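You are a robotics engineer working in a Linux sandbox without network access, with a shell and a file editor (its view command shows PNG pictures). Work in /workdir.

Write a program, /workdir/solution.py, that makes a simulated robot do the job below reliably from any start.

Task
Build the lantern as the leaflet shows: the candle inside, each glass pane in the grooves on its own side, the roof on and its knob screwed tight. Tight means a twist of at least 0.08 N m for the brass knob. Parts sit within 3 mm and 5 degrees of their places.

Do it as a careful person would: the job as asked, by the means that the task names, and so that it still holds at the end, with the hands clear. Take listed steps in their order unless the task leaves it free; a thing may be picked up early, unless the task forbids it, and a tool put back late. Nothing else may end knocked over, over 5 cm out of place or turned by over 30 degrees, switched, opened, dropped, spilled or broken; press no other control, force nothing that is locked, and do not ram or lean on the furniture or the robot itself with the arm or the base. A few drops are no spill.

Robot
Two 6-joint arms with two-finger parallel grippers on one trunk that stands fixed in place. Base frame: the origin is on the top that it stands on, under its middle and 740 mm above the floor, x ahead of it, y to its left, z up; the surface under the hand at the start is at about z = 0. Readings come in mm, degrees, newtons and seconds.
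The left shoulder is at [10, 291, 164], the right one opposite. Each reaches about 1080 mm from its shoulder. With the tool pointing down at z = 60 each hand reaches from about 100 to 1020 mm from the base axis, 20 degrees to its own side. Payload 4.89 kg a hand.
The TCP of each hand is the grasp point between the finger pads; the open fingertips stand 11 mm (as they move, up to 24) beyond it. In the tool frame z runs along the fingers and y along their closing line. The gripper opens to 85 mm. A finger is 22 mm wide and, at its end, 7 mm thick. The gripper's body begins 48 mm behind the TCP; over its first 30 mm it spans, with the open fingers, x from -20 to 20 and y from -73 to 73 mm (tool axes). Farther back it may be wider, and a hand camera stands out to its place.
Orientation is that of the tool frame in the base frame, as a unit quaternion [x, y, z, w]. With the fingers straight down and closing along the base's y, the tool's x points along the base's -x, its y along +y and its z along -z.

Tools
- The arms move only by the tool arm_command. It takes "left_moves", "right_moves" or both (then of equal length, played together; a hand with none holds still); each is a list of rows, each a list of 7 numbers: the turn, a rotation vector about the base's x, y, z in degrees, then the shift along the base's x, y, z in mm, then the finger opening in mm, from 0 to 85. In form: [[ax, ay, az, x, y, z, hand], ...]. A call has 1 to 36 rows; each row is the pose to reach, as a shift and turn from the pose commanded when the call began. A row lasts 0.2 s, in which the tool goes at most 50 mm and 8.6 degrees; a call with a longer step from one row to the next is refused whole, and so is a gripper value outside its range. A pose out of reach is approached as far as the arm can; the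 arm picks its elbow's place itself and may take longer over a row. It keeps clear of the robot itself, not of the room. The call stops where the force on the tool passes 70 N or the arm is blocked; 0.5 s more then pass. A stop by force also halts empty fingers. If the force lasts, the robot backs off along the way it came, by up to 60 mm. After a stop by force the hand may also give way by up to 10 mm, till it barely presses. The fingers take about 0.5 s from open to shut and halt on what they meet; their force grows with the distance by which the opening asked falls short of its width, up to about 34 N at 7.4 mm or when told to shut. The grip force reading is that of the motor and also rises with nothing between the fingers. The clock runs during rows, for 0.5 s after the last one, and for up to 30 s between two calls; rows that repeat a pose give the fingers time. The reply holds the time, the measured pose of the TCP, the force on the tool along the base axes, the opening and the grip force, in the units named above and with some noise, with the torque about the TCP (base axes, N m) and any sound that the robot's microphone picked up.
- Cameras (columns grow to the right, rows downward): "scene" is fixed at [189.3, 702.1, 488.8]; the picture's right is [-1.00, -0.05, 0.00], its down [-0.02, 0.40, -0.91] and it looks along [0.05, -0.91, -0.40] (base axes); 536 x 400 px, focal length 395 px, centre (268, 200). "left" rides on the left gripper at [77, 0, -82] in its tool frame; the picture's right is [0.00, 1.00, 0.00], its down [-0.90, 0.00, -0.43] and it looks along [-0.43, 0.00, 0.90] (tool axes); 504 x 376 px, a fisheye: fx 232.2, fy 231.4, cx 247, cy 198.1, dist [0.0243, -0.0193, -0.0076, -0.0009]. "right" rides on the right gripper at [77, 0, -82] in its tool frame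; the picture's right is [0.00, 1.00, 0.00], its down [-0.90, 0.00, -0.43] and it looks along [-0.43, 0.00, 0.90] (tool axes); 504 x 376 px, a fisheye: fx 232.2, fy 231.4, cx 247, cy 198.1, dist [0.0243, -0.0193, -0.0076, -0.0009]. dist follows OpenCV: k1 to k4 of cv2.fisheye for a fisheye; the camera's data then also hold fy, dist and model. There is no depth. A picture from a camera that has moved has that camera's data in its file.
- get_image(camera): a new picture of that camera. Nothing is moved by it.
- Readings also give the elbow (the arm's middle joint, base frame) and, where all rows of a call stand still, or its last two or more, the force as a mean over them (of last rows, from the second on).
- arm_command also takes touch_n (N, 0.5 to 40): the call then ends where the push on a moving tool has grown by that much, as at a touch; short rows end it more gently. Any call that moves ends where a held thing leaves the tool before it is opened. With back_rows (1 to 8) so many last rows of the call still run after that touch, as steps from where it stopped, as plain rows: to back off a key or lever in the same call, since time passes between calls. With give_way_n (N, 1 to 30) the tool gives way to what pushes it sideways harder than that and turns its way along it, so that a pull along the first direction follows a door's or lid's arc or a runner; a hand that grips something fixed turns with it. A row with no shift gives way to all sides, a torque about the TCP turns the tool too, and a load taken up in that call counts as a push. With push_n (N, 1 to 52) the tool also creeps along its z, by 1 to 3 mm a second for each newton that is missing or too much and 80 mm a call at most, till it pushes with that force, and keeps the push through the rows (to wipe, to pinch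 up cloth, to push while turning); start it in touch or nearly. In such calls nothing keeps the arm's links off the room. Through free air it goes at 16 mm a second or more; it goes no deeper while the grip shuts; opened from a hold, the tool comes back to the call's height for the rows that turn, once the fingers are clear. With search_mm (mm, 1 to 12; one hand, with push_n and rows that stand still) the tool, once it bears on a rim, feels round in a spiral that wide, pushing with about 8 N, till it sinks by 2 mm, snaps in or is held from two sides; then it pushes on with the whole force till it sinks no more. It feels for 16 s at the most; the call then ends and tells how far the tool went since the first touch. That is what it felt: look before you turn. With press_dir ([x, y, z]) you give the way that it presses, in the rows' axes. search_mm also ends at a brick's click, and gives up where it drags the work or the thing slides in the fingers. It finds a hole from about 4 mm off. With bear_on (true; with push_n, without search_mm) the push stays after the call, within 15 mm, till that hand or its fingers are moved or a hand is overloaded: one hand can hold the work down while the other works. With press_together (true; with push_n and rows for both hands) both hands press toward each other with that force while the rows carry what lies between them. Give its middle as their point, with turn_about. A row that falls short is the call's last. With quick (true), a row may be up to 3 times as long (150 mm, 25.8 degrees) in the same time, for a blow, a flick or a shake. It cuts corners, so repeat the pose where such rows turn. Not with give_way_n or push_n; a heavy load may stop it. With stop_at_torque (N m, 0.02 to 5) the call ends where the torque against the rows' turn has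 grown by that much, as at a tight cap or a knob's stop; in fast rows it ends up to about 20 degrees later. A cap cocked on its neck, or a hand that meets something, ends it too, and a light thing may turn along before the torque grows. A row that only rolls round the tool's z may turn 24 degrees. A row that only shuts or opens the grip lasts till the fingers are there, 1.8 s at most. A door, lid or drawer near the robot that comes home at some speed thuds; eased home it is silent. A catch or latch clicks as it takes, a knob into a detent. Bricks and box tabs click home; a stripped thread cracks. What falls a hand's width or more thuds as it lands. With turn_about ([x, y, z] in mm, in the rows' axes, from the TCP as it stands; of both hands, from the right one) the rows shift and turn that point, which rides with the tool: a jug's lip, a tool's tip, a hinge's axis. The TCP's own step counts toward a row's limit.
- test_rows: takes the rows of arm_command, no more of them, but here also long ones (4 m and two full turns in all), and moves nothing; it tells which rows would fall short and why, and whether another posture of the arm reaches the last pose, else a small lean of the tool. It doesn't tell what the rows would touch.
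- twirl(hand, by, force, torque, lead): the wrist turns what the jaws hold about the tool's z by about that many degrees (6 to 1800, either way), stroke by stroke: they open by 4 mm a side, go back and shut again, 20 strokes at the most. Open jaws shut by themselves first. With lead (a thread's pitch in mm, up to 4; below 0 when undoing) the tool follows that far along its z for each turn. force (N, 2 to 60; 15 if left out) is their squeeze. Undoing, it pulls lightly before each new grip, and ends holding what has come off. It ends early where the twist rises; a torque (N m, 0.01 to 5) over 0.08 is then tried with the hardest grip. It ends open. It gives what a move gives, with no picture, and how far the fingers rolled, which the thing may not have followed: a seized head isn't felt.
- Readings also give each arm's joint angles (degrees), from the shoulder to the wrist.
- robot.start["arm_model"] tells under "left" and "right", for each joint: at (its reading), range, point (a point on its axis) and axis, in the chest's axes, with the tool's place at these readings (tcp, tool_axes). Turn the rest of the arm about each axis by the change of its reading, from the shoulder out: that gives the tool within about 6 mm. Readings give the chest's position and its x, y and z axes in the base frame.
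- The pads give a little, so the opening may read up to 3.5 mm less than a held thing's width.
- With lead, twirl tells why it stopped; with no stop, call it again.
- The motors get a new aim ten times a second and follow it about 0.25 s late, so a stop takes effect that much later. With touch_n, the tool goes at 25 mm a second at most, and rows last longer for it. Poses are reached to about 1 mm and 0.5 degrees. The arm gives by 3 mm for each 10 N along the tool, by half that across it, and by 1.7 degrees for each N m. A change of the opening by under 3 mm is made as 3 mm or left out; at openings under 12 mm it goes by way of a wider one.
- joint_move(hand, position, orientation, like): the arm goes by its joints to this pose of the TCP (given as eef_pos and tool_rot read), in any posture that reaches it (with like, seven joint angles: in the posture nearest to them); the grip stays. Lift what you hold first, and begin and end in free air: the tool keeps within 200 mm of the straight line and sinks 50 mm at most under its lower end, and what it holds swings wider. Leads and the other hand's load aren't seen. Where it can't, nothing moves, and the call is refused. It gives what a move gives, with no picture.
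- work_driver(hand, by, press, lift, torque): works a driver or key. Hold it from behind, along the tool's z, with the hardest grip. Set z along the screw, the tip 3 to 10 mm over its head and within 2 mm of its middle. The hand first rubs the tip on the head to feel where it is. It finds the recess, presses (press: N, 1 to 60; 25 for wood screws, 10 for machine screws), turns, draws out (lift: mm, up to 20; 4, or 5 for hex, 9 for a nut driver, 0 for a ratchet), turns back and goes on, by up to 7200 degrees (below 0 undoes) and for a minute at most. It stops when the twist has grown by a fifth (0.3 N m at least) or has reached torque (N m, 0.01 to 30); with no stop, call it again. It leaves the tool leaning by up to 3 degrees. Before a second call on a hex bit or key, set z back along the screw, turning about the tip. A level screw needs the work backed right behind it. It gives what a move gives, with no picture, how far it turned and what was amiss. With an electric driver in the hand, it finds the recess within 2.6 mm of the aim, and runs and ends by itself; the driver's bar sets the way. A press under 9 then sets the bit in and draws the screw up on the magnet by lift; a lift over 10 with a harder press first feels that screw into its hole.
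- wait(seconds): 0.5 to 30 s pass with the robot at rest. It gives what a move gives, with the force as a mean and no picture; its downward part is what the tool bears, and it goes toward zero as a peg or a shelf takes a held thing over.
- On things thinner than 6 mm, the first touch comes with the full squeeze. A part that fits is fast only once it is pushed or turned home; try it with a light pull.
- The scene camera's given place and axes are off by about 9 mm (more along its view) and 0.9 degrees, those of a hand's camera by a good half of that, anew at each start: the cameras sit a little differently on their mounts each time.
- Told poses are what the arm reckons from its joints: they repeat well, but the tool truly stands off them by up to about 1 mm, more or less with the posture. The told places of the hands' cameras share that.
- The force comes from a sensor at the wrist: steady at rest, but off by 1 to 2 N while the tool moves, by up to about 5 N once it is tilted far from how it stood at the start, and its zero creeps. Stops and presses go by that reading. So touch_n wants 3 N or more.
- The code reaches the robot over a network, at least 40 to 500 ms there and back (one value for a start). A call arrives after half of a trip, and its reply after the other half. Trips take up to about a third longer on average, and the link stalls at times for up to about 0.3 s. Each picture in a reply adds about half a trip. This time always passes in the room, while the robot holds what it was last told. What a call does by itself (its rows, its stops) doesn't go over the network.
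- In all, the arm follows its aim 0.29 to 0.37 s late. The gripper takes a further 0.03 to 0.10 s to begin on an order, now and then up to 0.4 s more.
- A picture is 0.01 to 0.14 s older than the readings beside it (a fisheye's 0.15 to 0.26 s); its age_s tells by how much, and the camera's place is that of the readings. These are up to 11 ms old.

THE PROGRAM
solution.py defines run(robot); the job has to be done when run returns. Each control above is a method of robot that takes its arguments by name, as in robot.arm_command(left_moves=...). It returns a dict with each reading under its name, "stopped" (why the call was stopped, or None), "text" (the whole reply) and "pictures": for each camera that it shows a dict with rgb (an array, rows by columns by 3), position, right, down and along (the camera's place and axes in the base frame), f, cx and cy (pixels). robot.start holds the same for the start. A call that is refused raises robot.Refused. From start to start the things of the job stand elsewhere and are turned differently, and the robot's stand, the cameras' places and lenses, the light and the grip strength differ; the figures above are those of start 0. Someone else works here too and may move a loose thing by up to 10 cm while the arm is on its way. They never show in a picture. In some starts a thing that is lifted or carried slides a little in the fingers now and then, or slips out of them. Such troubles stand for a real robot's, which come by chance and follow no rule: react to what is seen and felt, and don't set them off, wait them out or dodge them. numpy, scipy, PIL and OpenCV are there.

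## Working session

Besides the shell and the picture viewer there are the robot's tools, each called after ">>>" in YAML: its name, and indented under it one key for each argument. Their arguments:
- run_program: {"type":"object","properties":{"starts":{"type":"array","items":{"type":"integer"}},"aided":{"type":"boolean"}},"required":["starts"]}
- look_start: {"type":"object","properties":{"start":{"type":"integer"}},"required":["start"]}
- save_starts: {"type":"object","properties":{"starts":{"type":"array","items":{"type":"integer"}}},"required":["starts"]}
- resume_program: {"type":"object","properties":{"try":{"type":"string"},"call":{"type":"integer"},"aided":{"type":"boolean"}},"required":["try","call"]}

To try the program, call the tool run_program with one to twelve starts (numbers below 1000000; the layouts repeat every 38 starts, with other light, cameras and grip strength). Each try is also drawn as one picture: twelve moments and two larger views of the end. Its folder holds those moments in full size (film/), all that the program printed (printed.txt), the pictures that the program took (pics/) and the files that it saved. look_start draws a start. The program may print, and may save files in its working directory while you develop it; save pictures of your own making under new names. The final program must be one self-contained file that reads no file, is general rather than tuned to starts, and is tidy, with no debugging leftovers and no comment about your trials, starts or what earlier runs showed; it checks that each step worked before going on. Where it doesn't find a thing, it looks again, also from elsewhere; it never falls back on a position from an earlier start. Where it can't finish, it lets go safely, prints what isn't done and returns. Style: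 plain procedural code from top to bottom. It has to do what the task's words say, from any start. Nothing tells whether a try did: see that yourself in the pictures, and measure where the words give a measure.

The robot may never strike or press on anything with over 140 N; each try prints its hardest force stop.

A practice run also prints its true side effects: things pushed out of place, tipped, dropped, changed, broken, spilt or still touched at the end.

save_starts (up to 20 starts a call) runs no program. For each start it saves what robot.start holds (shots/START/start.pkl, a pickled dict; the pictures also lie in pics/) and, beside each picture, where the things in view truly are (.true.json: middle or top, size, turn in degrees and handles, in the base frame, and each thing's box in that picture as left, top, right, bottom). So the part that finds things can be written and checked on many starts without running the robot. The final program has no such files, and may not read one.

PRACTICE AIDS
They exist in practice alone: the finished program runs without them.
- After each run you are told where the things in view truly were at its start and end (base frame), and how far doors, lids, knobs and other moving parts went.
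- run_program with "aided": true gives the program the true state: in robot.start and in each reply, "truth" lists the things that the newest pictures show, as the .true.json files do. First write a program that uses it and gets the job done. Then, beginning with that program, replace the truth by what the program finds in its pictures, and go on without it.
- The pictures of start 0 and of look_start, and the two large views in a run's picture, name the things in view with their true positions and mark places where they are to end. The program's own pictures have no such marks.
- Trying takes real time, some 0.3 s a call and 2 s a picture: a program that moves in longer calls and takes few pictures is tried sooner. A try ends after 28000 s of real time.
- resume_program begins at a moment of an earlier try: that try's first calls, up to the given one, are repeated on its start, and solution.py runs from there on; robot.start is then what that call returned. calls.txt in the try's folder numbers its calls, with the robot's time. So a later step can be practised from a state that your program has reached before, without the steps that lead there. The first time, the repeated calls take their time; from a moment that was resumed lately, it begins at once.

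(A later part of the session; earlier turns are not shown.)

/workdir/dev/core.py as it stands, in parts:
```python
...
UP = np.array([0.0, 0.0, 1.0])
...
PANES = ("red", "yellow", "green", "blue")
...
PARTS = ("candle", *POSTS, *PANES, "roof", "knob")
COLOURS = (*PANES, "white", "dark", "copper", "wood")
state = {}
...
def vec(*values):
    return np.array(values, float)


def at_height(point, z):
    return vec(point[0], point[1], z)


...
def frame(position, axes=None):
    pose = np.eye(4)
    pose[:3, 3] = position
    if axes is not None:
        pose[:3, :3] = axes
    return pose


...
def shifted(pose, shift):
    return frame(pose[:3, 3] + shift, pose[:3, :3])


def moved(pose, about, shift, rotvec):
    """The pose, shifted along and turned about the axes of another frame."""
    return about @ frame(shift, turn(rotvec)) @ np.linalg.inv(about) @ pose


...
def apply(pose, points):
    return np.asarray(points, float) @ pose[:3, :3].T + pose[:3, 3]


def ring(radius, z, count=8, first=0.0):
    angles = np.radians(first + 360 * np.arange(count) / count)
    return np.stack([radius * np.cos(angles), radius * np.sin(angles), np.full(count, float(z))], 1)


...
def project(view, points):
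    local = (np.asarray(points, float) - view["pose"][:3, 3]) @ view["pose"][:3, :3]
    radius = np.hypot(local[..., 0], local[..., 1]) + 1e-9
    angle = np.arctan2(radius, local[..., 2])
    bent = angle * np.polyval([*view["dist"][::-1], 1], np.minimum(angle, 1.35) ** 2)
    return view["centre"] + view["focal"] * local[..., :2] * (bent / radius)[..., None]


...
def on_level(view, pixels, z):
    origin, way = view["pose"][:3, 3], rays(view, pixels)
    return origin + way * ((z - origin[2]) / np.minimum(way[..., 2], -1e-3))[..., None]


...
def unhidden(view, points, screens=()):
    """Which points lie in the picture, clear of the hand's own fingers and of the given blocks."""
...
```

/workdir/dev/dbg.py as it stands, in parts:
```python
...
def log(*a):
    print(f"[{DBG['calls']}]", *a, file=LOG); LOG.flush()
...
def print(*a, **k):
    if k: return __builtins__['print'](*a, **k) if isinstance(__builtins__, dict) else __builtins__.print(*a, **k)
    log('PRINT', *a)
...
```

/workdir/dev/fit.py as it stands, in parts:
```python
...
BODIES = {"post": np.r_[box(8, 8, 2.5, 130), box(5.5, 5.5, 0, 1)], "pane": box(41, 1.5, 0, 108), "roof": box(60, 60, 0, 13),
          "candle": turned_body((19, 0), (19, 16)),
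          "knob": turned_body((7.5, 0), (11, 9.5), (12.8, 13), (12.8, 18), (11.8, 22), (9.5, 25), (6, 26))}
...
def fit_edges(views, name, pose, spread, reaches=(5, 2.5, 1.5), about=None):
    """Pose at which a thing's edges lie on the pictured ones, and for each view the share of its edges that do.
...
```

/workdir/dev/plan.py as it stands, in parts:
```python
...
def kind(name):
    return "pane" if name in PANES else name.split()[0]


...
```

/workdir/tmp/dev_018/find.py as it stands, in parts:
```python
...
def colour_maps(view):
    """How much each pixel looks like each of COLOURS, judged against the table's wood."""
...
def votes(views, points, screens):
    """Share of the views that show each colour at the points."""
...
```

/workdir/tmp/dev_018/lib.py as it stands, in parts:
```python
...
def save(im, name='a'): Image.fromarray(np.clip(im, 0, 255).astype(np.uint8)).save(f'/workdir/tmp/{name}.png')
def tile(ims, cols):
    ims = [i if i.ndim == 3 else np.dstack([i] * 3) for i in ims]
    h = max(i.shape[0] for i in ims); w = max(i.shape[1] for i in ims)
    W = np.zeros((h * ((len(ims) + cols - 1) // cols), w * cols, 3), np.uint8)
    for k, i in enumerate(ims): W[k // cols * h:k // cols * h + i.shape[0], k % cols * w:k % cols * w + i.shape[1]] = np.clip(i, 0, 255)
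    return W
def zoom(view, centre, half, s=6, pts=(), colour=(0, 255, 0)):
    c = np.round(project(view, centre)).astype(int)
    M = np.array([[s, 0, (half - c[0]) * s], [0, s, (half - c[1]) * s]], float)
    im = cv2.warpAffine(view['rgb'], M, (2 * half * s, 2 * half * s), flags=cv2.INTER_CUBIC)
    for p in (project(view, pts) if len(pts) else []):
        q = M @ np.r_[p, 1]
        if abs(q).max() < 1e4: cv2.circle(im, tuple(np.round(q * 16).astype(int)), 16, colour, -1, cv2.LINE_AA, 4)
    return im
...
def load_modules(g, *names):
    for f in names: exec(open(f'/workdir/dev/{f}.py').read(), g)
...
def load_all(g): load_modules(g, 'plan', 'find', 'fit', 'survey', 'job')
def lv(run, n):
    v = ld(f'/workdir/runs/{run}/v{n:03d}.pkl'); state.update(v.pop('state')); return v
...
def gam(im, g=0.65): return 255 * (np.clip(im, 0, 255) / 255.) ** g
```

>>> run_program:
  starts: [10,11,16,19,22,31]
  aided: true

```text
start 10: the program ran to its end; ended at 475 s after 340 calls; force stops 0; side effects: lantern yellow was dropped, not set down; lantern blue was dropped, not set down; lantern roof was dropped, not set down; picture: runs/029_start10/film.png
truly, at the start (base frame, mm): lantern base middle [262.0, 1.0, 15.0], turned -101.0 degrees; grooved post middle [350.0, -159.0, 71.0], turned 110.0 degrees; grooved post middle [367.0, -204.0, 71.0], turned -160.0 degrees; grooved post middle [383.0, -249.0, 71.0], turned 110.0 degrees; grooved post middle [400.0, -294.0, 71.0], turned -160.0 degrees; battery candle middle [380.0, 26.0, 17.0], turned 0.0 degrees; glass pane middle [188.0, 261.0, 60.0], turned -110.0 degrees; glass pane middle [386.0, 303.0, 60.0], turned -95.0 degrees; glass pane middle [227.0, 368.0, 60.0], turned -110.0 degrees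; glass pane middle [378.0, 189.0, 60.0], turned -95.0 degrees; copper roof middle [232.0, -245.0, 32.0], turned 93.0 degrees; brass knob middle [403.0, -45.0, 13.0], turned 6.0 degrees; lantern leaflet middle [578.0, 129.0, 133.0], turned -94.0 degrees; post holder middle [375.0, -227.0, 11.0], turned -70.0 degrees; pane holder middle [382.0, 246.0, 10.0], turned -95.0 degrees; pane holder middle [206.0, 315.0, 10.0], turned -110.0 degrees
truly, at the end (base frame, mm): lantern base middle [262.0, 1.0, 15.0], turned -101.0 degrees; grooved post middle [342.0, -21.0, 8.0], turned -7.0 degrees; grooved post middle [367.0, -204.0, 71.0], turned -160.0 degrees; grooved post middle [313.0, -80.0, 26.0], turned 124.0 degrees; grooved post middle [381.0, -81.0, 8.0], turned -163.0 degrees; battery candle middle [383.0, 28.0, 17.0], turned -4.0 degrees; glass pane middle [188.0, 261.0, 60.0], turned -110.0 degrees; glass pane middle [287.0, 79.0, 18.0], turned -19.0 degrees; glass pane middle [227.0, 368.0, 60.0], turned -110.0 degrees; glass pane middle [277.0, 181.0, 2.0], turned -105.0 degrees; copper roof middle [245.0, -206.0, 32.0], turned 94.0 degrees; brass knob middle [403.0, -45.0, 13.0], turned 6.0 degrees; lantern leaflet middle [578.0, 129.0, 133.0], turned -94.0 degrees; post holder middle [375.0, -227.0, 11.0], turned -70.0 degrees; pane holder middle [380.0, 246.0, 10.0], turned -95.0 degrees

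start 11: the program ran to its end; ended at 507 s after 355 calls; force stops 0; side effects: lantern roof was dropped, not set down; lantern green was dropped, not set down; lantern knob was dropped, not set down; lantern blue was dropped, not set down; picture: runs/029_start11/film.png
truly, at the start (base frame, mm): lantern base middle [170.0, 163.0, 15.0], turned 142.0 degrees; grooved post middle [326.0, -62.0, 71.0], turned 93.0 degrees; grooved post middle [329.0, -110.0, 71.0], turned -177.0 degrees; grooved post middle [332.0, -158.0, 71.0], turned 93.0 degrees; grooved post middle [334.0, -206.0, 71.0], turned -177.0 degrees; battery candle middle [398.0, -294.0, 17.0], turned -16.0 degrees; glass pane middle [277.0, 319.0, 60.0], turned -88.0 degrees; glass pane middle [404.0, 251.0, 60.0], turned -109.0 degrees; glass pane middle [273.0, 433.0, 60.0], turned -88.0 degrees; glass pane middle [369.0, 143.0, 60.0], turned -109.0 degrees; copper roof middle [139.0, -122.0, 32.0], turned 133.0 degrees; brass knob middle [378.0, 32.0, 13.0], turned -63.0 degrees; lantern leaflet middle [600.0, 126.0, 133.0], turned -98.0 degrees; pane holder middle [387.0, 197.0, 10.0], turned -109.0 degrees; post holder middle [330.0, -134.0, 11.0], turned -87.0 degrees; pane holder middle [274.0, 376.0, 10.0], turned -88.0 degrees
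truly, at the end (base frame, mm): lantern base middle [170.0, 163.0, 15.0], turned 142.0 degrees; grooved post middle [345.0, -12.0, 8.0], turned 60.0 degrees; grooved post middle [330.0, -110.0, 71.0], turned -177.0 degrees; grooved post middle [344.0, 59.0, 8.0], turned 87.0 degrees; grooved post middle [192.0, -64.0, 8.0], turned -129.0 degrees; battery candle middle [287.0, -15.0, 17.0], turned -13.0 degrees; glass pane middle [278.0, 319.0, 60.0], turned -88.0 degrees; glass pane middle [405.0, 251.0, 60.0], turned -109.0 degrees; glass pane middle [205.0, 356.0, 13.0], turned -83.0 degrees; glass pane middle [420.0, 124.0, 15.0], turned -109.0 degrees; copper roof middle [144.0, -11.0, 40.0], turned 135.0 degrees; brass knob middle [405.0, 34.0, 15.0], turned 112.0 degrees; lantern leaflet middle [600.0, 126.0, 133.0], turned -98.0 degrees; pane holder middle [388.0, 196.0, 10.0], turned -109.0 degrees; post holder middle [331.0, -134.0, 11.0], turned -87.0 degrees; pane holder middle [276.0, 376.0, 10.0], turned -88.0 degrees

start 16: the program ran to its end; ended at 434 s after 282 calls; force stops 0; side effects: none; picture: runs/029_start16/film.png
truly, at the start (base frame, mm): lantern base middle [220.0, -55.0, 15.0], turned -129.0 degrees; grooved post middle [388.0, -199.0, 71.0], turned 86.0 degrees; grooved post middle [384.0, -247.0, 71.0], turned 176.0 degrees; grooved post middle [380.0, -295.0, 71.0], turned 86.0 degrees; grooved post middle [376.0, -343.0, 71.0], turned 176.0 degrees; battery candle middle [349.0, -33.0, 17.0], turned -59.0 degrees; glass pane middle [180.0, 149.0, 60.0], turned -88.0 degrees; glass pane middle [427.0, 180.0, 60.0], turned -83.0 degrees; glass pane middle [177.0, 263.0, 60.0], turned -88.0 degrees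; glass pane middle [445.0, 67.0, 60.0], turned -83.0 degrees; copper roof middle [253.0, -256.0, 32.0], turned 169.0 degrees; brass knob middle [342.0, 37.0, 13.0], turned 18.0 degrees; pane holder middle [436.0, 124.0, 10.0], turned -83.0 degrees; lantern leaflet middle [623.0, -39.0, 133.0], turned -90.0 degrees; post holder middle [382.0, -271.0, 11.0], turned -94.0 degrees; pane holder middle [177.0, 206.0, 10.0], turned -88.0 degrees
truly, at the end (base frame, mm): lantern base middle [220.0, -54.0, 15.0], turned -129.0 degrees; grooved post middle [388.0, -199.0, 71.0], turned 86.0 degrees; grooved post middle [384.0, -247.0, 71.0], turned 175.0 degrees; grooved post middle [365.0, -261.0, 87.0], turned 60.0 degrees; grooved post middle [345.0, -209.0, 8.0], turned 175.0 degrees; battery candle middle [346.0, -57.0, 17.0], turned -97.0 degrees; glass pane middle [180.0, 149.0, 60.0], turned -88.0 degrees; glass pane middle [428.0, 180.0, 60.0], turned -82.0 degrees; glass pane middle [177.0, 263.0, 60.0], turned -88.0 degrees; glass pane middle [327.0, 97.0, 2.0], turned -115.0 degrees; copper roof middle [257.0, -185.0, 43.0], turned 174.0 degrees; brass knob middle [412.0, -30.0, 13.0], turned -68.0 degrees; lantern leaflet middle [623.0, -39.0, 133.0], turned -90.0 degrees; pane holder middle [438.0, 124.0, 10.0], turned -82.0 degrees; post holder middle [382.0, -271.0, 11.0], turned -94.0 degrees; pane holder middle [177.0, 206.0, 10.0], turned -88.0 degrees

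start 19: the program ran to its end; ended at 589 s after 350 calls; force stops 0; side effects: lantern knob was dropped, not set down; lantern blue was dropped, not set down; lantern yellow was dropped, not set down; lantern roof was dropped, not set down; picture: runs/029_start19/film.png
truly, at the start (base frame, mm): lantern base middle [107.0, 167.0, 15.0], turned -1.0 degrees; grooved post middle [324.0, -86.0, 71.0], turned 93.0 degrees; grooved post middle [326.0, -134.0, 71.0], turned -177.0 degrees; grooved post middle [328.0, -182.0, 71.0], turned 93.0 degrees; grooved post middle [331.0, -230.0, 71.0], turned -177.0 degrees; battery candle middle [252.0, 33.0, 17.0], turned 168.0 degrees; glass pane middle [229.0, 267.0, 60.0], turned -89.0 degrees; glass pane middle [348.0, 316.0, 60.0], turned -95.0 degrees; glass pane middle [228.0, 381.0, 60.0], turned -89.0 degrees; glass pane middle [341.0, 202.0, 60.0], turned -95.0 degrees; copper roof middle [88.0, -167.0, 32.0], turned -143.0 degrees; brass knob middle [211.0, 91.0, 13.0], turned 77.0 degrees; lantern leaflet middle [536.0, 75.0, 133.0], turned -82.0 degrees; post holder middle [327.0, -158.0, 11.0], turned -87.0 degrees; pane holder middle [344.0, 259.0, 10.0], turned -95.0 degrees; pane holder middle [227.0, 324.0, 10.0], turned -89.0 degrees
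truly, at the end (base frame, mm): lantern base middle [107.0, 167.0, 15.0], turned -1.0 degrees; grooved post middle [182.0, 11.0, 8.0], turned 88.0 degrees; grooved post middle [327.0, -134.0, 71.0], turned -177.0 degrees; grooved post middle [387.0, -22.0, 8.0], turned 28.0 degrees; grooved post middle [210.0, -117.0, 8.0], turned -82.0 degrees; battery candle middle [432.0, -41.0, 17.0], turned -147.0 degrees; glass pane middle [211.0, 269.0, 60.0], turned -94.0 degrees; glass pane middle [257.0, 143.0, 13.0], turned -44.0 degrees; glass pane middle [225.0, 382.0, 60.0], turned -94.0 degrees; glass pane middle [248.0, 181.0, 15.0], turned -118.0 degrees; copper roof middle [125.0, 22.0, 43.0], turned -146.0 degrees; brass knob middle [230.0, 81.0, 13.0], turned 26.0 degrees; pane holder middle [347.0, 258.0, 10.0], turned -93.0 degrees; lantern leaflet middle [536.0, 75.0, 133.0], turned -82.0 degrees; post holder middle [328.0, -158.0, 11.0], turned -88.0 degrees; pane holder middle [218.0, 325.0, 10.0], turned -94.0 degrees

start 22: the program ran to its end; ended at 620 s after 333 calls; force stops 0; side effects: lantern leaflet is still touched; lantern red was dropped, not set down; lantern knob was dropped, not set down; lantern blue was dropped, not set down; lantern roof was dropped, not set down; picture: runs/029_start22/film.png
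truly, at the start (base frame, mm): lantern base middle [197.0, 63.0, 15.0], turned 173.0 degrees; grooved post middle [387.0, -119.0, 71.0], turned 99.0 degrees; grooved post middle [395.0, -166.0, 71.0], turned -171.0 degrees; grooved post middle [403.0, -213.0, 71.0], turned 99.0 degrees; grooved post middle [410.0, -261.0, 71.0], turned -171.0 degrees; battery candle middle [384.0, 13.0, 17.0], turned -100.0 degrees; glass pane middle [262.0, 214.0, 60.0], turned -74.0 degrees; glass pane middle [349.0, 253.0, 60.0], turned -91.0 degrees; glass pane middle [231.0, 323.0, 60.0], turned -74.0 degrees; glass pane middle [351.0, 139.0, 60.0], turned -91.0 degrees; copper roof middle [217.0, -110.0, 32.0], turned -171.0 degrees; brass knob middle [485.0, 245.0, 13.0], turned 125.0 degrees; lantern leaflet middle [611.0, -10.0, 133.0], turned -92.0 degrees; post holder middle [399.0, -190.0, 11.0], turned -81.0 degrees; pane holder middle [350.0, 196.0, 10.0], turned -91.0 degrees; pane holder middle [245.0, 268.0, 10.0], turned -74.0 degrees
truly, at the end (base frame, mm): lantern base middle [197.0, 63.0, 15.0], turned 173.0 degrees; grooved post middle [347.0, -116.0, 8.0], turned 9.0 degrees; grooved post middle [380.0, -137.0, 87.0], turned -171.0 degrees; grooved post middle [404.0, -213.0, 71.0], turned 99.0 degrees; grooved post middle [295.0, -174.0, 8.0], turned -32.0 degrees; battery candle middle [348.0, 29.0, 17.0], turned -98.0 degrees; glass pane middle [257.0, 258.0, 69.0], turned -69.0 degrees; glass pane middle [350.0, 253.0, 60.0], turned -90.0 degrees; glass pane middle [233.0, 324.0, 60.0], turned -74.0 degrees; glass pane middle [259.0, 161.0, 22.0], turned -109.0 degrees; copper roof middle [231.0, -53.0, 43.0], turned -171.0 degrees; brass knob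 middle [549.0, 231.0, 13.0], turned 105.0 degrees; lantern leaflet middle [612.0, -10.0, 133.0], turned -92.0 degrees; pane holder middle [352.0, 196.0, 10.0], turned -90.0 degrees; pane holder middle [251.0, 270.0, 10.0], turned -74.0 degrees

start 31: the program ran to its end; ended at 476 s after 339 calls; force stops 0; side effects: lantern yellow was dropped, not set down; lantern knob was dropped, not set down; lantern red was dropped, not set down; picture: runs/029_start31/film.png
truly, at the start (base frame, mm): lantern base middle [180.0, 137.0, 15.0], turned 170.0 degrees; grooved post middle [370.0, -81.0, 71.0], turned 106.0 degrees; grooved post middle [382.0, -127.0, 71.0], turned -164.0 degrees; grooved post middle [395.0, -173.0, 71.0], turned 106.0 degrees; grooved post middle [408.0, -220.0, 71.0], turned -164.0 degrees; battery candle middle [251.0, -18.0, 17.0], turned -118.0 degrees; glass pane middle [248.0, 314.0, 60.0], turned -89.0 degrees; glass pane middle [382.0, 392.0, 60.0], turned -112.0 degrees; glass pane middle [246.0, 428.0, 60.0], turned -89.0 degrees; glass pane middle [341.0, 285.0, 60.0], turned -112.0 degrees; copper roof middle [169.0, -218.0, 32.0], turned 24.0 degrees; brass knob middle [370.0, 193.0, 13.0], turned -44.0 degrees; pane holder middle [362.0, 338.0, 10.0], turned -112.0 degrees; lantern leaflet middle [626.0, 25.0, 133.0], turned -102.0 degrees; pane holder middle [246.0, 371.0, 10.0], turned -89.0 degrees; post holder middle [389.0, -150.0, 11.0], turned -74.0 degrees
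truly, at the end (base frame, mm): lantern base middle [180.0, 137.0, 15.0], turned 170.0 degrees; grooved post middle [292.0, -57.0, 8.0], turned 172.0 degrees; grooved post middle [383.0, -127.0, 71.0], turned -164.0 degrees; grooved post middle [267.0, 10.0, 8.0], turned 107.0 degrees; grooved post middle [331.0, -209.0, 8.0], turned -1.0 degrees; battery candle middle [380.0, 107.0, 13.0], turned -19.0 degrees; glass pane middle [252.0, 313.0, 60.0], turned -88.0 degrees; glass pane middle [307.0, 378.0, 22.0], turned -112.0 degrees; glass pane middle [246.0, 428.0, 60.0], turned -88.0 degrees; glass pane middle [341.0, 285.0, 60.0], turned -112.0 degrees; copper roof middle [171.0, -217.0, 32.0], turned 24.0 degrees; brass knob middle [349.0, 200.0, 13.0], turned -109.0 degrees; pane holder middle [360.0, 339.0, 10.0], turned -112.0 degrees; lantern leaflet middle [626.0, 25.0, 133.0], turned -102.0 degrees; pane holder middle [249.0, 371.0, 10.0], turned -88.0 degrees; post holder middle [390.0, -150.0, 11.0], turned -74.0 degrees
```

```bash
cd /workdir; python - <<'E'
import glob,re,ast
for d in sorted(glob.glob('runs/029_start*')):
    out=[]
    for l in open(d+'/log.txt'):
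        m=re.search(r'FALLEN (\{.*\}) (\[.*\])',l)
        if m: t=ast.literal_eval(m[1]); out.append(f"{t['name'].split()[1]} t{t['tilt']} z{t['foot_top_z'][0]:.0f}-{t['foot_top_z'][1]:.0f}")
    print(d[5:],'; '.join(sorted(out)))
E
cat > dev/t.py <<'E'
from lib import *
import re,ast
load_all(globals())
ims=[]
for d in sorted(glob.glob('/workdir/runs/029_start*')):
    for l in open(d+'/log.txt'):
        m=re.search(r'FALLEN (\{.*\}) (\[.*\])',l)
        if m:
            t=ast.literal_eval(m[1]); ids=ast.literal_eval(m[2])
            if ids and t['tilt']>5 and (t['name']!='grooved post' or len(ims)%4==0):
                v=lv(d.split('/')[-1],ids[0]); c=vec(*t['centre'])
                big=t['size'][2]>50
                ims.append(cv2.resize(gam(zoom(v,c,75 if big else 25,3 if big else 9),0.8).astype(np.uint8),(200,200),interpolation=cv2.INTER_AREA))
save(tile(ims,7)); print(len(ims))
E
python dev/t.py
```

```text
029_start10 candle t0 z0-33; knob t0 z0-26; pane t74 z-1-36; pane t90 z0-3; post t73 z-1-53; post t90 z0-16; post t90 z0-16; roof t0 z0-64
029_start11 candle t0 z0-33; knob t127 z-4-33; pane t102 z0-26; pane t105 z0-31; post t90 z0-16; post t90 z0-16; post t90 z0-16; roof t8 z0-80
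029_start16 candle t0 z0-33; knob t90 z-4-30; pane t90 z0-3; post t90 z0-16; roof t11 z0-86
029_start19 candle t0 z0-33; knob t0 z0-26; pane t101 z0-27; pane t86 z0-29; post t90 z0-16; post t90 z0-16; post t90 z0-16; roof t11 z0-85
029_start22 candle t0 z0-33; knob t180 z0-26; pane t60 z6-131; pane t90 z20-23; post t90 z0-16; post t90 z0-16; roof t11 z0-85
029_start31 candle t138 z-16-41; knob t90 z-5-31; pane t90 z20-23; post t90 z0-16; post t90 z0-16; post t90 z0-16; roof t0 z0-64
20
```

View /workdir/tmp/a.png

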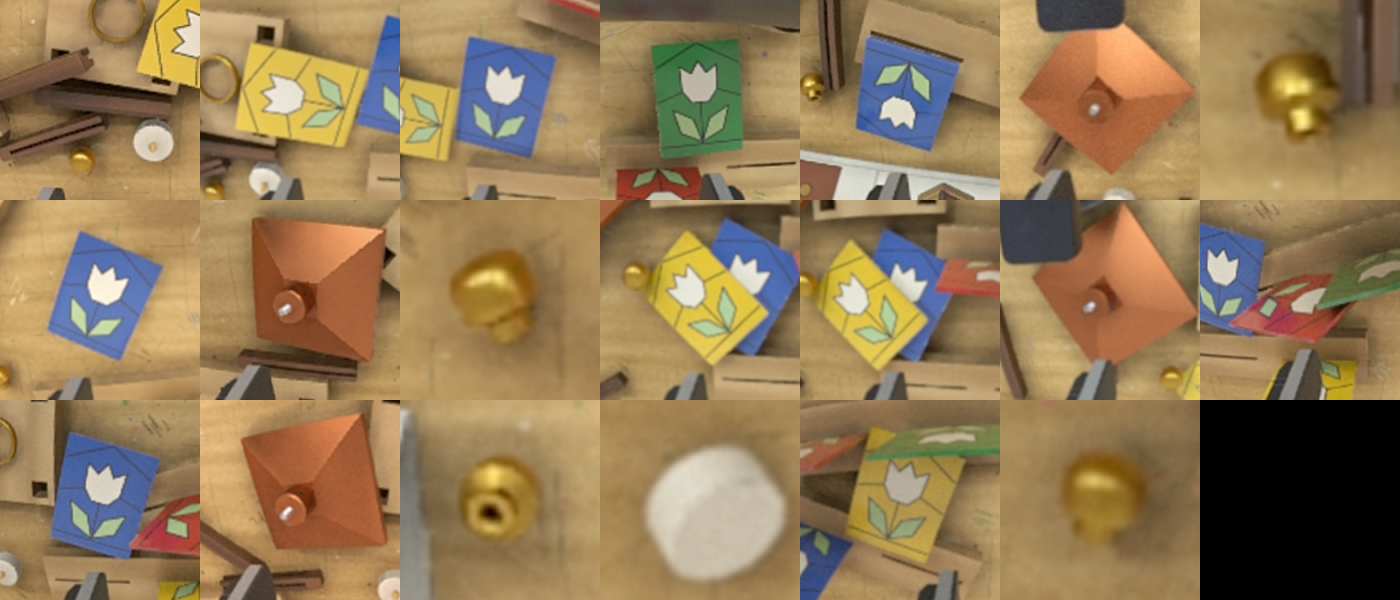

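```bash
cd /workdir/dev; cat > fallen.py <<'E'

# ---------------------------------------------------------------- finding a part that has fallen

COLOUR_OF = {"candle": "white", "post": "dark", "roof": "copper", "knob": "yellow"}
WAIST = {"candle": 8, "post": 65, "pane": 54, "roof": 41, "knob": 15.5}
PIECES = {"post": [BODIES["post"]], "pane": [BODIES["pane"]], "candle": [BODIES["candle"][::3]],
          "roof": [np.r_[BODIES["roof"], ring(14, 30)], np.r_[ring(14, 30), ring(14, 52)]],
          "knob": [np.r_[ring(7, 0), ring(7, 10)], BODIES["knob"][36::3]]}


def paint(canvas, view, name, pose, value):
    """Fill the part's silhouette."""
    for piece in PIECES[kind(name)]:
        pixels = np.round(8 * project(view, apply(pose, piece))).astype(np.int32)
        cv2.fillConvexPoly(canvas, cv2.convexHull(pixels), value, shift=3)
    return canvas


def gain_map(name, view):
    """For each pixel, what speaks for or against the part being there; nothing does where other parts are."""
    likeness = colour_maps(view)[..., COLOURS.index(COLOUR_OF.get(kind(name), name))]
    pixels = np.dstack(np.indices(likeness.shape)[::-1])
    gain = ((likeness - 0.4) * unhidden(view, on_level(view, pixels, 10))).astype(np.float32)
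    for other, pose in state["things"].items():
        if other in PARTS and other != name:
            paint(gain, view, other, pose, 0)
    return gain


def search_pose(name, views, middle):
    """The pose near the middle in which the part covers most of its colour, by drawing ever closer guesses."""
    random, waist = np.random.default_rng(0), frame(UP * WAIST[kind(name)])
    gains = [gain_map(name, view) for view in views]

    def rated(pose):
        pose = shifted(pose, -UP * min(0, apply(pose, np.concatenate(PIECES[kind(name)]))[:, 2].min()))
        masks = [paint(np.zeros(gain.shape, np.uint8), view, name, pose, 1) for view, gain in zip(views, gains)]
        return sum(cv2.mean(gain, mask)[0] * cv2.countNonZero(mask) for gain, mask in zip(gains, masks)), pose

    turns = Rotation.random(400, random).as_matrix()
    guesses = [rated(frame(middle + random.normal(0, 6, 3), axes) @ np.linalg.inv(waist)) for axes in turns]
    for size in np.geomspace(1, 0.05, 14):
        guesses = sorted(guesses, key=lambda guess: -guess[0])[:12]
        guesses += [rated(moved(pose, pose @ waist, random.normal(0, 10 * size, 3), random.normal(0, 25 * size, 3)))
                    for _, pose in guesses for _ in range(14)]
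    return max(guesses, key=lambda guess: guess[0])[1]
E
cat > fl.py <<'E'
from lib import *
import re,ast,time
load_all(globals()); load_modules(globals(),'fallen')
NM={'battery candle':'candle','brass knob':'knob','copper roof':'roof','grooved post':'post 1'}
H={'candle':16.5,'knob':13,'roof':32,'post':65,'pane':54}
def cases():
  for d in sorted(glob.glob('/workdir/runs/029_start*')):
    run=d.split('/')[-1]; L=open(d+'/log.txt').read()
    over=ast.literal_eval(re.search(r'OVER (\[.*\])',L)[1])
    for t,ids in re.findall(r'FALLEN (\{.*\}) (\[.*\])',L):
        t=ast.literal_eval(t); ids=ast.literal_eval(ids)
        if len(ids)<2: continue
        views=[lv(run,i) for i in ids]; c=vec(*t['centre'])
        name=NM.get(t['name'])
        if not name:
            v=votes(views,(c+ring(28,0,16))[None],[])[0].mean(0)[:4]; name=max([p for p in PANES if p not in state['things']],key=lambda p:v[PANES.index(p)])
        yield run,name,t,views,over
E
cat > t.py <<'E'
from fl import *
rng=np.random.default_rng(1); R=[]
for run,name,t,views,over in cases():
    c=vec(*t['centre']); t0=time.time()
    p=search_pose(name,views,at_height(c+rng.normal(0,5,3),12)); t1=time.time()-t0
    w=p@frame(UP*WAIST[kind(name)])
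    q,sh=fit_edges(views,name,p,(3,3,3,5,5,5 if name not in('knob','candle') else 0),(4,2.5,1.5),w)
    tl=lambda p:np.degrees(np.arccos(p[2,2]))
    print(run[-2:],name,'t',t['tilt'],'| sil',np.round(apply(p,UP*H[kind(name)])-c,1),f'{tl(p):.0f}','| edge',np.round(apply(q,UP*H[kind(name)])-c,1),f'{tl(q):.0f}',sh,f'{t1:.1f}s')
    R.append((run,name,t,p,q))
pickle.dump(R,open('/workdir/tmp/fallen.pkl','wb'))
E
python t.py
```

```text
10 post 1 t 90 | sil [-14.7 -23.7  43.4] 92 | edge [-15.1 -24.4  45.7] 94 [0.19 0.31 0.11] 1.1s
10 post 1 t 73 | sil [13.9 12.2 17.4] 100 | edge [13.7  9.  16.5] 101 [0.25 0.27 0.14] 1.1s
10 post 1 t 90 | sil [-48.2  19.3  41.3] 99 | edge [-47.9  20.2  42.9] 100 [0.24 0.25 0.18] 1.0s
10 candle t 0 | sil [4.2 0.2 7.4] 37 | edge [4.7 0.8 5.3] 34 [0.51 0.68 0.68] 1.0s
10 yellow t 74 | sil [-1.8 -0.1  2.2] 106 | edge [-0.1  0.1 -0.4] 105 [0.44 0.66 0.48] 1.1s
10 blue t 90 | sil [0.2 0.9 0.7] 91 | edge [ 0.5  0.3 -1.2] 91 [0.97 1.   0.93] 1.1s
10 roof t 0 | sil [0.1 2.7 6.5] 5 | edge [-0.5 -0.3  0.3] 1 [0.95 0.97 0.8 ] 1.4s
10 knob t 0 | sil [ 0.5 -0.2  3.6] 157 | edge [-0.5 -0.5  5.9] 157 [0.79 0.89 0.97] 1.3s
11 post 1 t 90 | sil [ -4.7 -11.7   9.5] 82 | edge [ -5.5 -11.8   8.9] 82 [0.27 0.27 0.24] 1.1s
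11 post 1 t 90 | sil [4.1 0.5 3.7] 90 | edge [-0.1  0.5  4.1] 91 [0.89 0.53 0.08] 1.0s
11 post 1 t 90 | sil [ 0.4  1.2 57.5] 178 | edge [ 0.4  1.9 58. ] 179 [0.34 0.31 0.35] 1.1s
11 candle t 0 | sil [ -0.3   1.1 -16.2] 176 | edge [ -0.4   0.4 -16.7] 179 [0.93 0.85 1.  ] 1.1s
11 green t 102 | sil [-1.5 -0.2  5.3] 78 | edge [-0.7  0.4  1. ] 79 [0.77 0.81] 0.7s
11 blue t 105 | sil [-1.8  0.6  1.2] 105 | edge [-1.   0.6  0.1] 105 [0.88 0.93 0.85] 1.1s
11 roof t 8 | sil [ 0.3 -0.8  1.8] 6 | edge [ 0.5 -0.1 -1. ] 7 [0.77 0.84 0.88] 1.3s
11 knob t 127 | sil [ 0.2 -0.8 -0.2] 120 | edge [ 0.5  0.4 -0.6] 123 [0.69 0.67 0.93] 1.4s
16 post 1 t 90 | sil [-9.8 -2.3 18.4] 77 | edge [-9.2 -1.8 19.4] 80 [0.25 0.22 0.2 ] 1.1s
16 candle t 0 | sil [ -1.2   1.3 -15.7] 175 | edge [ -1.4   0.1 -16.5] 177 [0.87 0.89 1.  ] 1.1s
16 blue t 90 | sil [-0.7 -0.1  0.4] 91 | edge [ 0.   0.1 -1.6] 91 [1.   0.99 1.  ] 1.0s
16 roof t 11 | sil [-2.   0.   1.7] 11 | edge [-1.8 -1.5  0.6] 14 [0.88 0.79 0.81] 1.3s
16 knob t 90 | sil [-0.2 -0.3 -0. ] 90 | edge [-0.2 -0.2  0.8] 92 [0.82 0.76 0.76] 1.3s
19 post 1 t 90 | sil [31.7  1.1 57.6] 164 | edge [33.6 -0.2 56.6] 166 [0.22 0.13 0.3 ] 1.0s
19 post 1 t 90 | sil [1.1 1.2 2. ] 90 | edge [ 1.8  0.9 -0.5] 91 [0.58 0.78 0.66] 1.1s
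19 post 1 t 90 | sil [ 5.2 -0.1  1.4] 89 | edge [5.5 0.1 0.7] 90 [0.82 0.82 0.83] 1.1s
19 candle t 0 | sil [ 4.5  4.8 -1.1] 120 | edge [ 4.5  4.2 -0.3] 128 [0.46 0.58 0.57] 1.0s
19 yellow t 101 | sil [-0.8 -1.6  1.5] 101 | edge [1.2 0.1 0.9] 100 [0.67 0.6  0.55] 1.0s
19 yellow t 86 | sil [  6.8 -39.3   3.2] 98 | edge [  9.1 -38.1   0.1] 100 [0.6  0.62 0.54] 1.0s
19 roof t 11 | sil [0.2 0.  0.8] 10 | edge [ 1.1 -0.5 -0.3] 11 [0.82 0.55 0.84] 1.3s
19 knob t 0 | sil [ 2.4 11.2 14.7] 112 | edge [ 1.9  7.9 13.3] 112 [0.35 0.16 0.18] 1.3s
22 post 1 t 90 | sil [ 0.5 -6.2  4.9] 92 | edge [ 1.9 -2.8  2.6] 95 [0.58 0.49 0.29] 1.0s
22 post 1 t 90 | sil [ 8.3  5.6 10.9] 83 | edge [ 7.6  5.2 11.7] 78 [0.13 0.25 0.48] 1.1s
22 candle t 0 | sil [  0.8  -0.1 -16.8] 178 | edge [  0.8  -0.2 -17.7] 179 [0.88 0.91 1.  ] 1.0s
22 red t 60 | sil [ 2.5 -0.  -1.3] 60 | edge [ 1.3  0.2 -0.6] 60 [0.76 0.66 0.82] 1.0s
22 blue t 90 | sil [ 0.3 -0.7  1.4] 91 | edge [ 0.8 -0.9 -0.5] 90 [0.89 0.9  0.82] 1.0s
22 roof t 11 | sil [-0.1 -1.5  5.2] 13 | edge [-0.1 -1.2  0. ] 13 [0.79 0.86 0.77] 1.3s
22 knob t 180 | sil [-0.5  0.3  1. ] 166 | edge [-1.4  0.3  3.8] 166 [0.89 0.95 0.82] 1.3s
31 post 1 t 90 | sil [ 4.3 18.2  4.7] 90 | edge [ 5.6 18.   1.6] 81 [0.25 0.23 0.39] 1.0s
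31 post 1 t 90 | sil [ 4.4 -0.2  0.9] 91 | edge [ 0.8  1.  -1.2] 90 [0.71 0.54 0.49] 1.1s
31 post 1 t 90 | sil [5.5 0.1 4.1] 89 | edge [ 5.8 -0.6  3.4] 88 [0.3  0.28 0.19] 1.1s
31 candle t 138 | sil [-1.   0.1 -0.5] 137 | edge [-0.5  0.5 -1.1] 138 [1. 1. 1.] 1.0s
31 yellow t 90 | sil [-1.7  0.6  0.8] 91 | edge [-2.2 -1.3 -0.1] 93 [0.74 0.41 0.69] 1.0s
31 roof t 0 | sil [-0.9 -0.5  3.2] 1 | edge [ 1.2 -0.9 -0. ] 2 [0.83 0.36 0.96] 1.3s
31 knob t 90 | sil [ 0.1  0.9 -0.3] 91 | edge [0.2 0.7 0.3] 96 [0.72 0.67 0.76] 1.3s
```

```bash
cd /workdir; ls; ls dev; wc -l dev/*.py; cat dev/build.sh
```

```text
dev
pics
runs
shots
solution.py
start0
tmp
base.py
build.sh
cal0.py
cal1.py
cal2.py
cal3.py
col.py
core.py
dbg.py
e1.py
e2.py
e3.py
e4.py
e5.py
e6.py
e7.py
e8.py
ed.py
ends.py
ev.py
fallen.py
feas.py
feas2.py
find.py
fit.py
fl.py
geo.py
geo2.py
job.py
lib.py
mkends.py
mont.py
pecks.sh
plan.py
prep.py
res.py
slides.py
sum.sh
survey.py
t.py
t2.py
t3.py
tfind.py
view.py
x.py
    45 dev/base.py
    80 dev/cal0.py
    15 dev/cal1.py
    26 dev/cal2.py
    28 dev/cal3.py
    45 dev/col.py
   323 dev/core.py
    90 dev/dbg.py
    56 dev/e1.py
    78 dev/e2.py
    55 dev/e3.py
    23 dev/e4.py
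    26 dev/e5.py
    26 dev/e6.py
    31 dev/e7.py
    23 dev/e8.py
    12 dev/ed.py
    29 dev/ends.py
    42 dev/ev.py
    46 dev/fallen.py
    60 dev/feas.py
    32 dev/feas2.py
    83 dev/find.py
   205 dev/fit.py
    17 dev/fl.py
    26 dev/geo.py
    22 dev/geo2.py
   437 dev/job.py
    45 dev/lib.py
    29 dev/mkends.py
    11 dev/mont.py
   168 dev/plan.py
    12 dev/prep.py
     6 dev/res.py
    24 dev/slides.py
   120 dev/survey.py
    11 dev/t.py
     8 dev/t2.py
   199 dev/t3.py
    21 dev/tfind.py
    18 dev/view.py
    28 dev/x.py
  2681 total
#!/bin/bash
cd /workdir/dev
cat core.py plan.py find.py fit.py survey.py job.py "$@" > ../solution.py
python -c "import ast;ast.parse(open('/workdir/solution.py').read())" && wc -l ../solution.py
```

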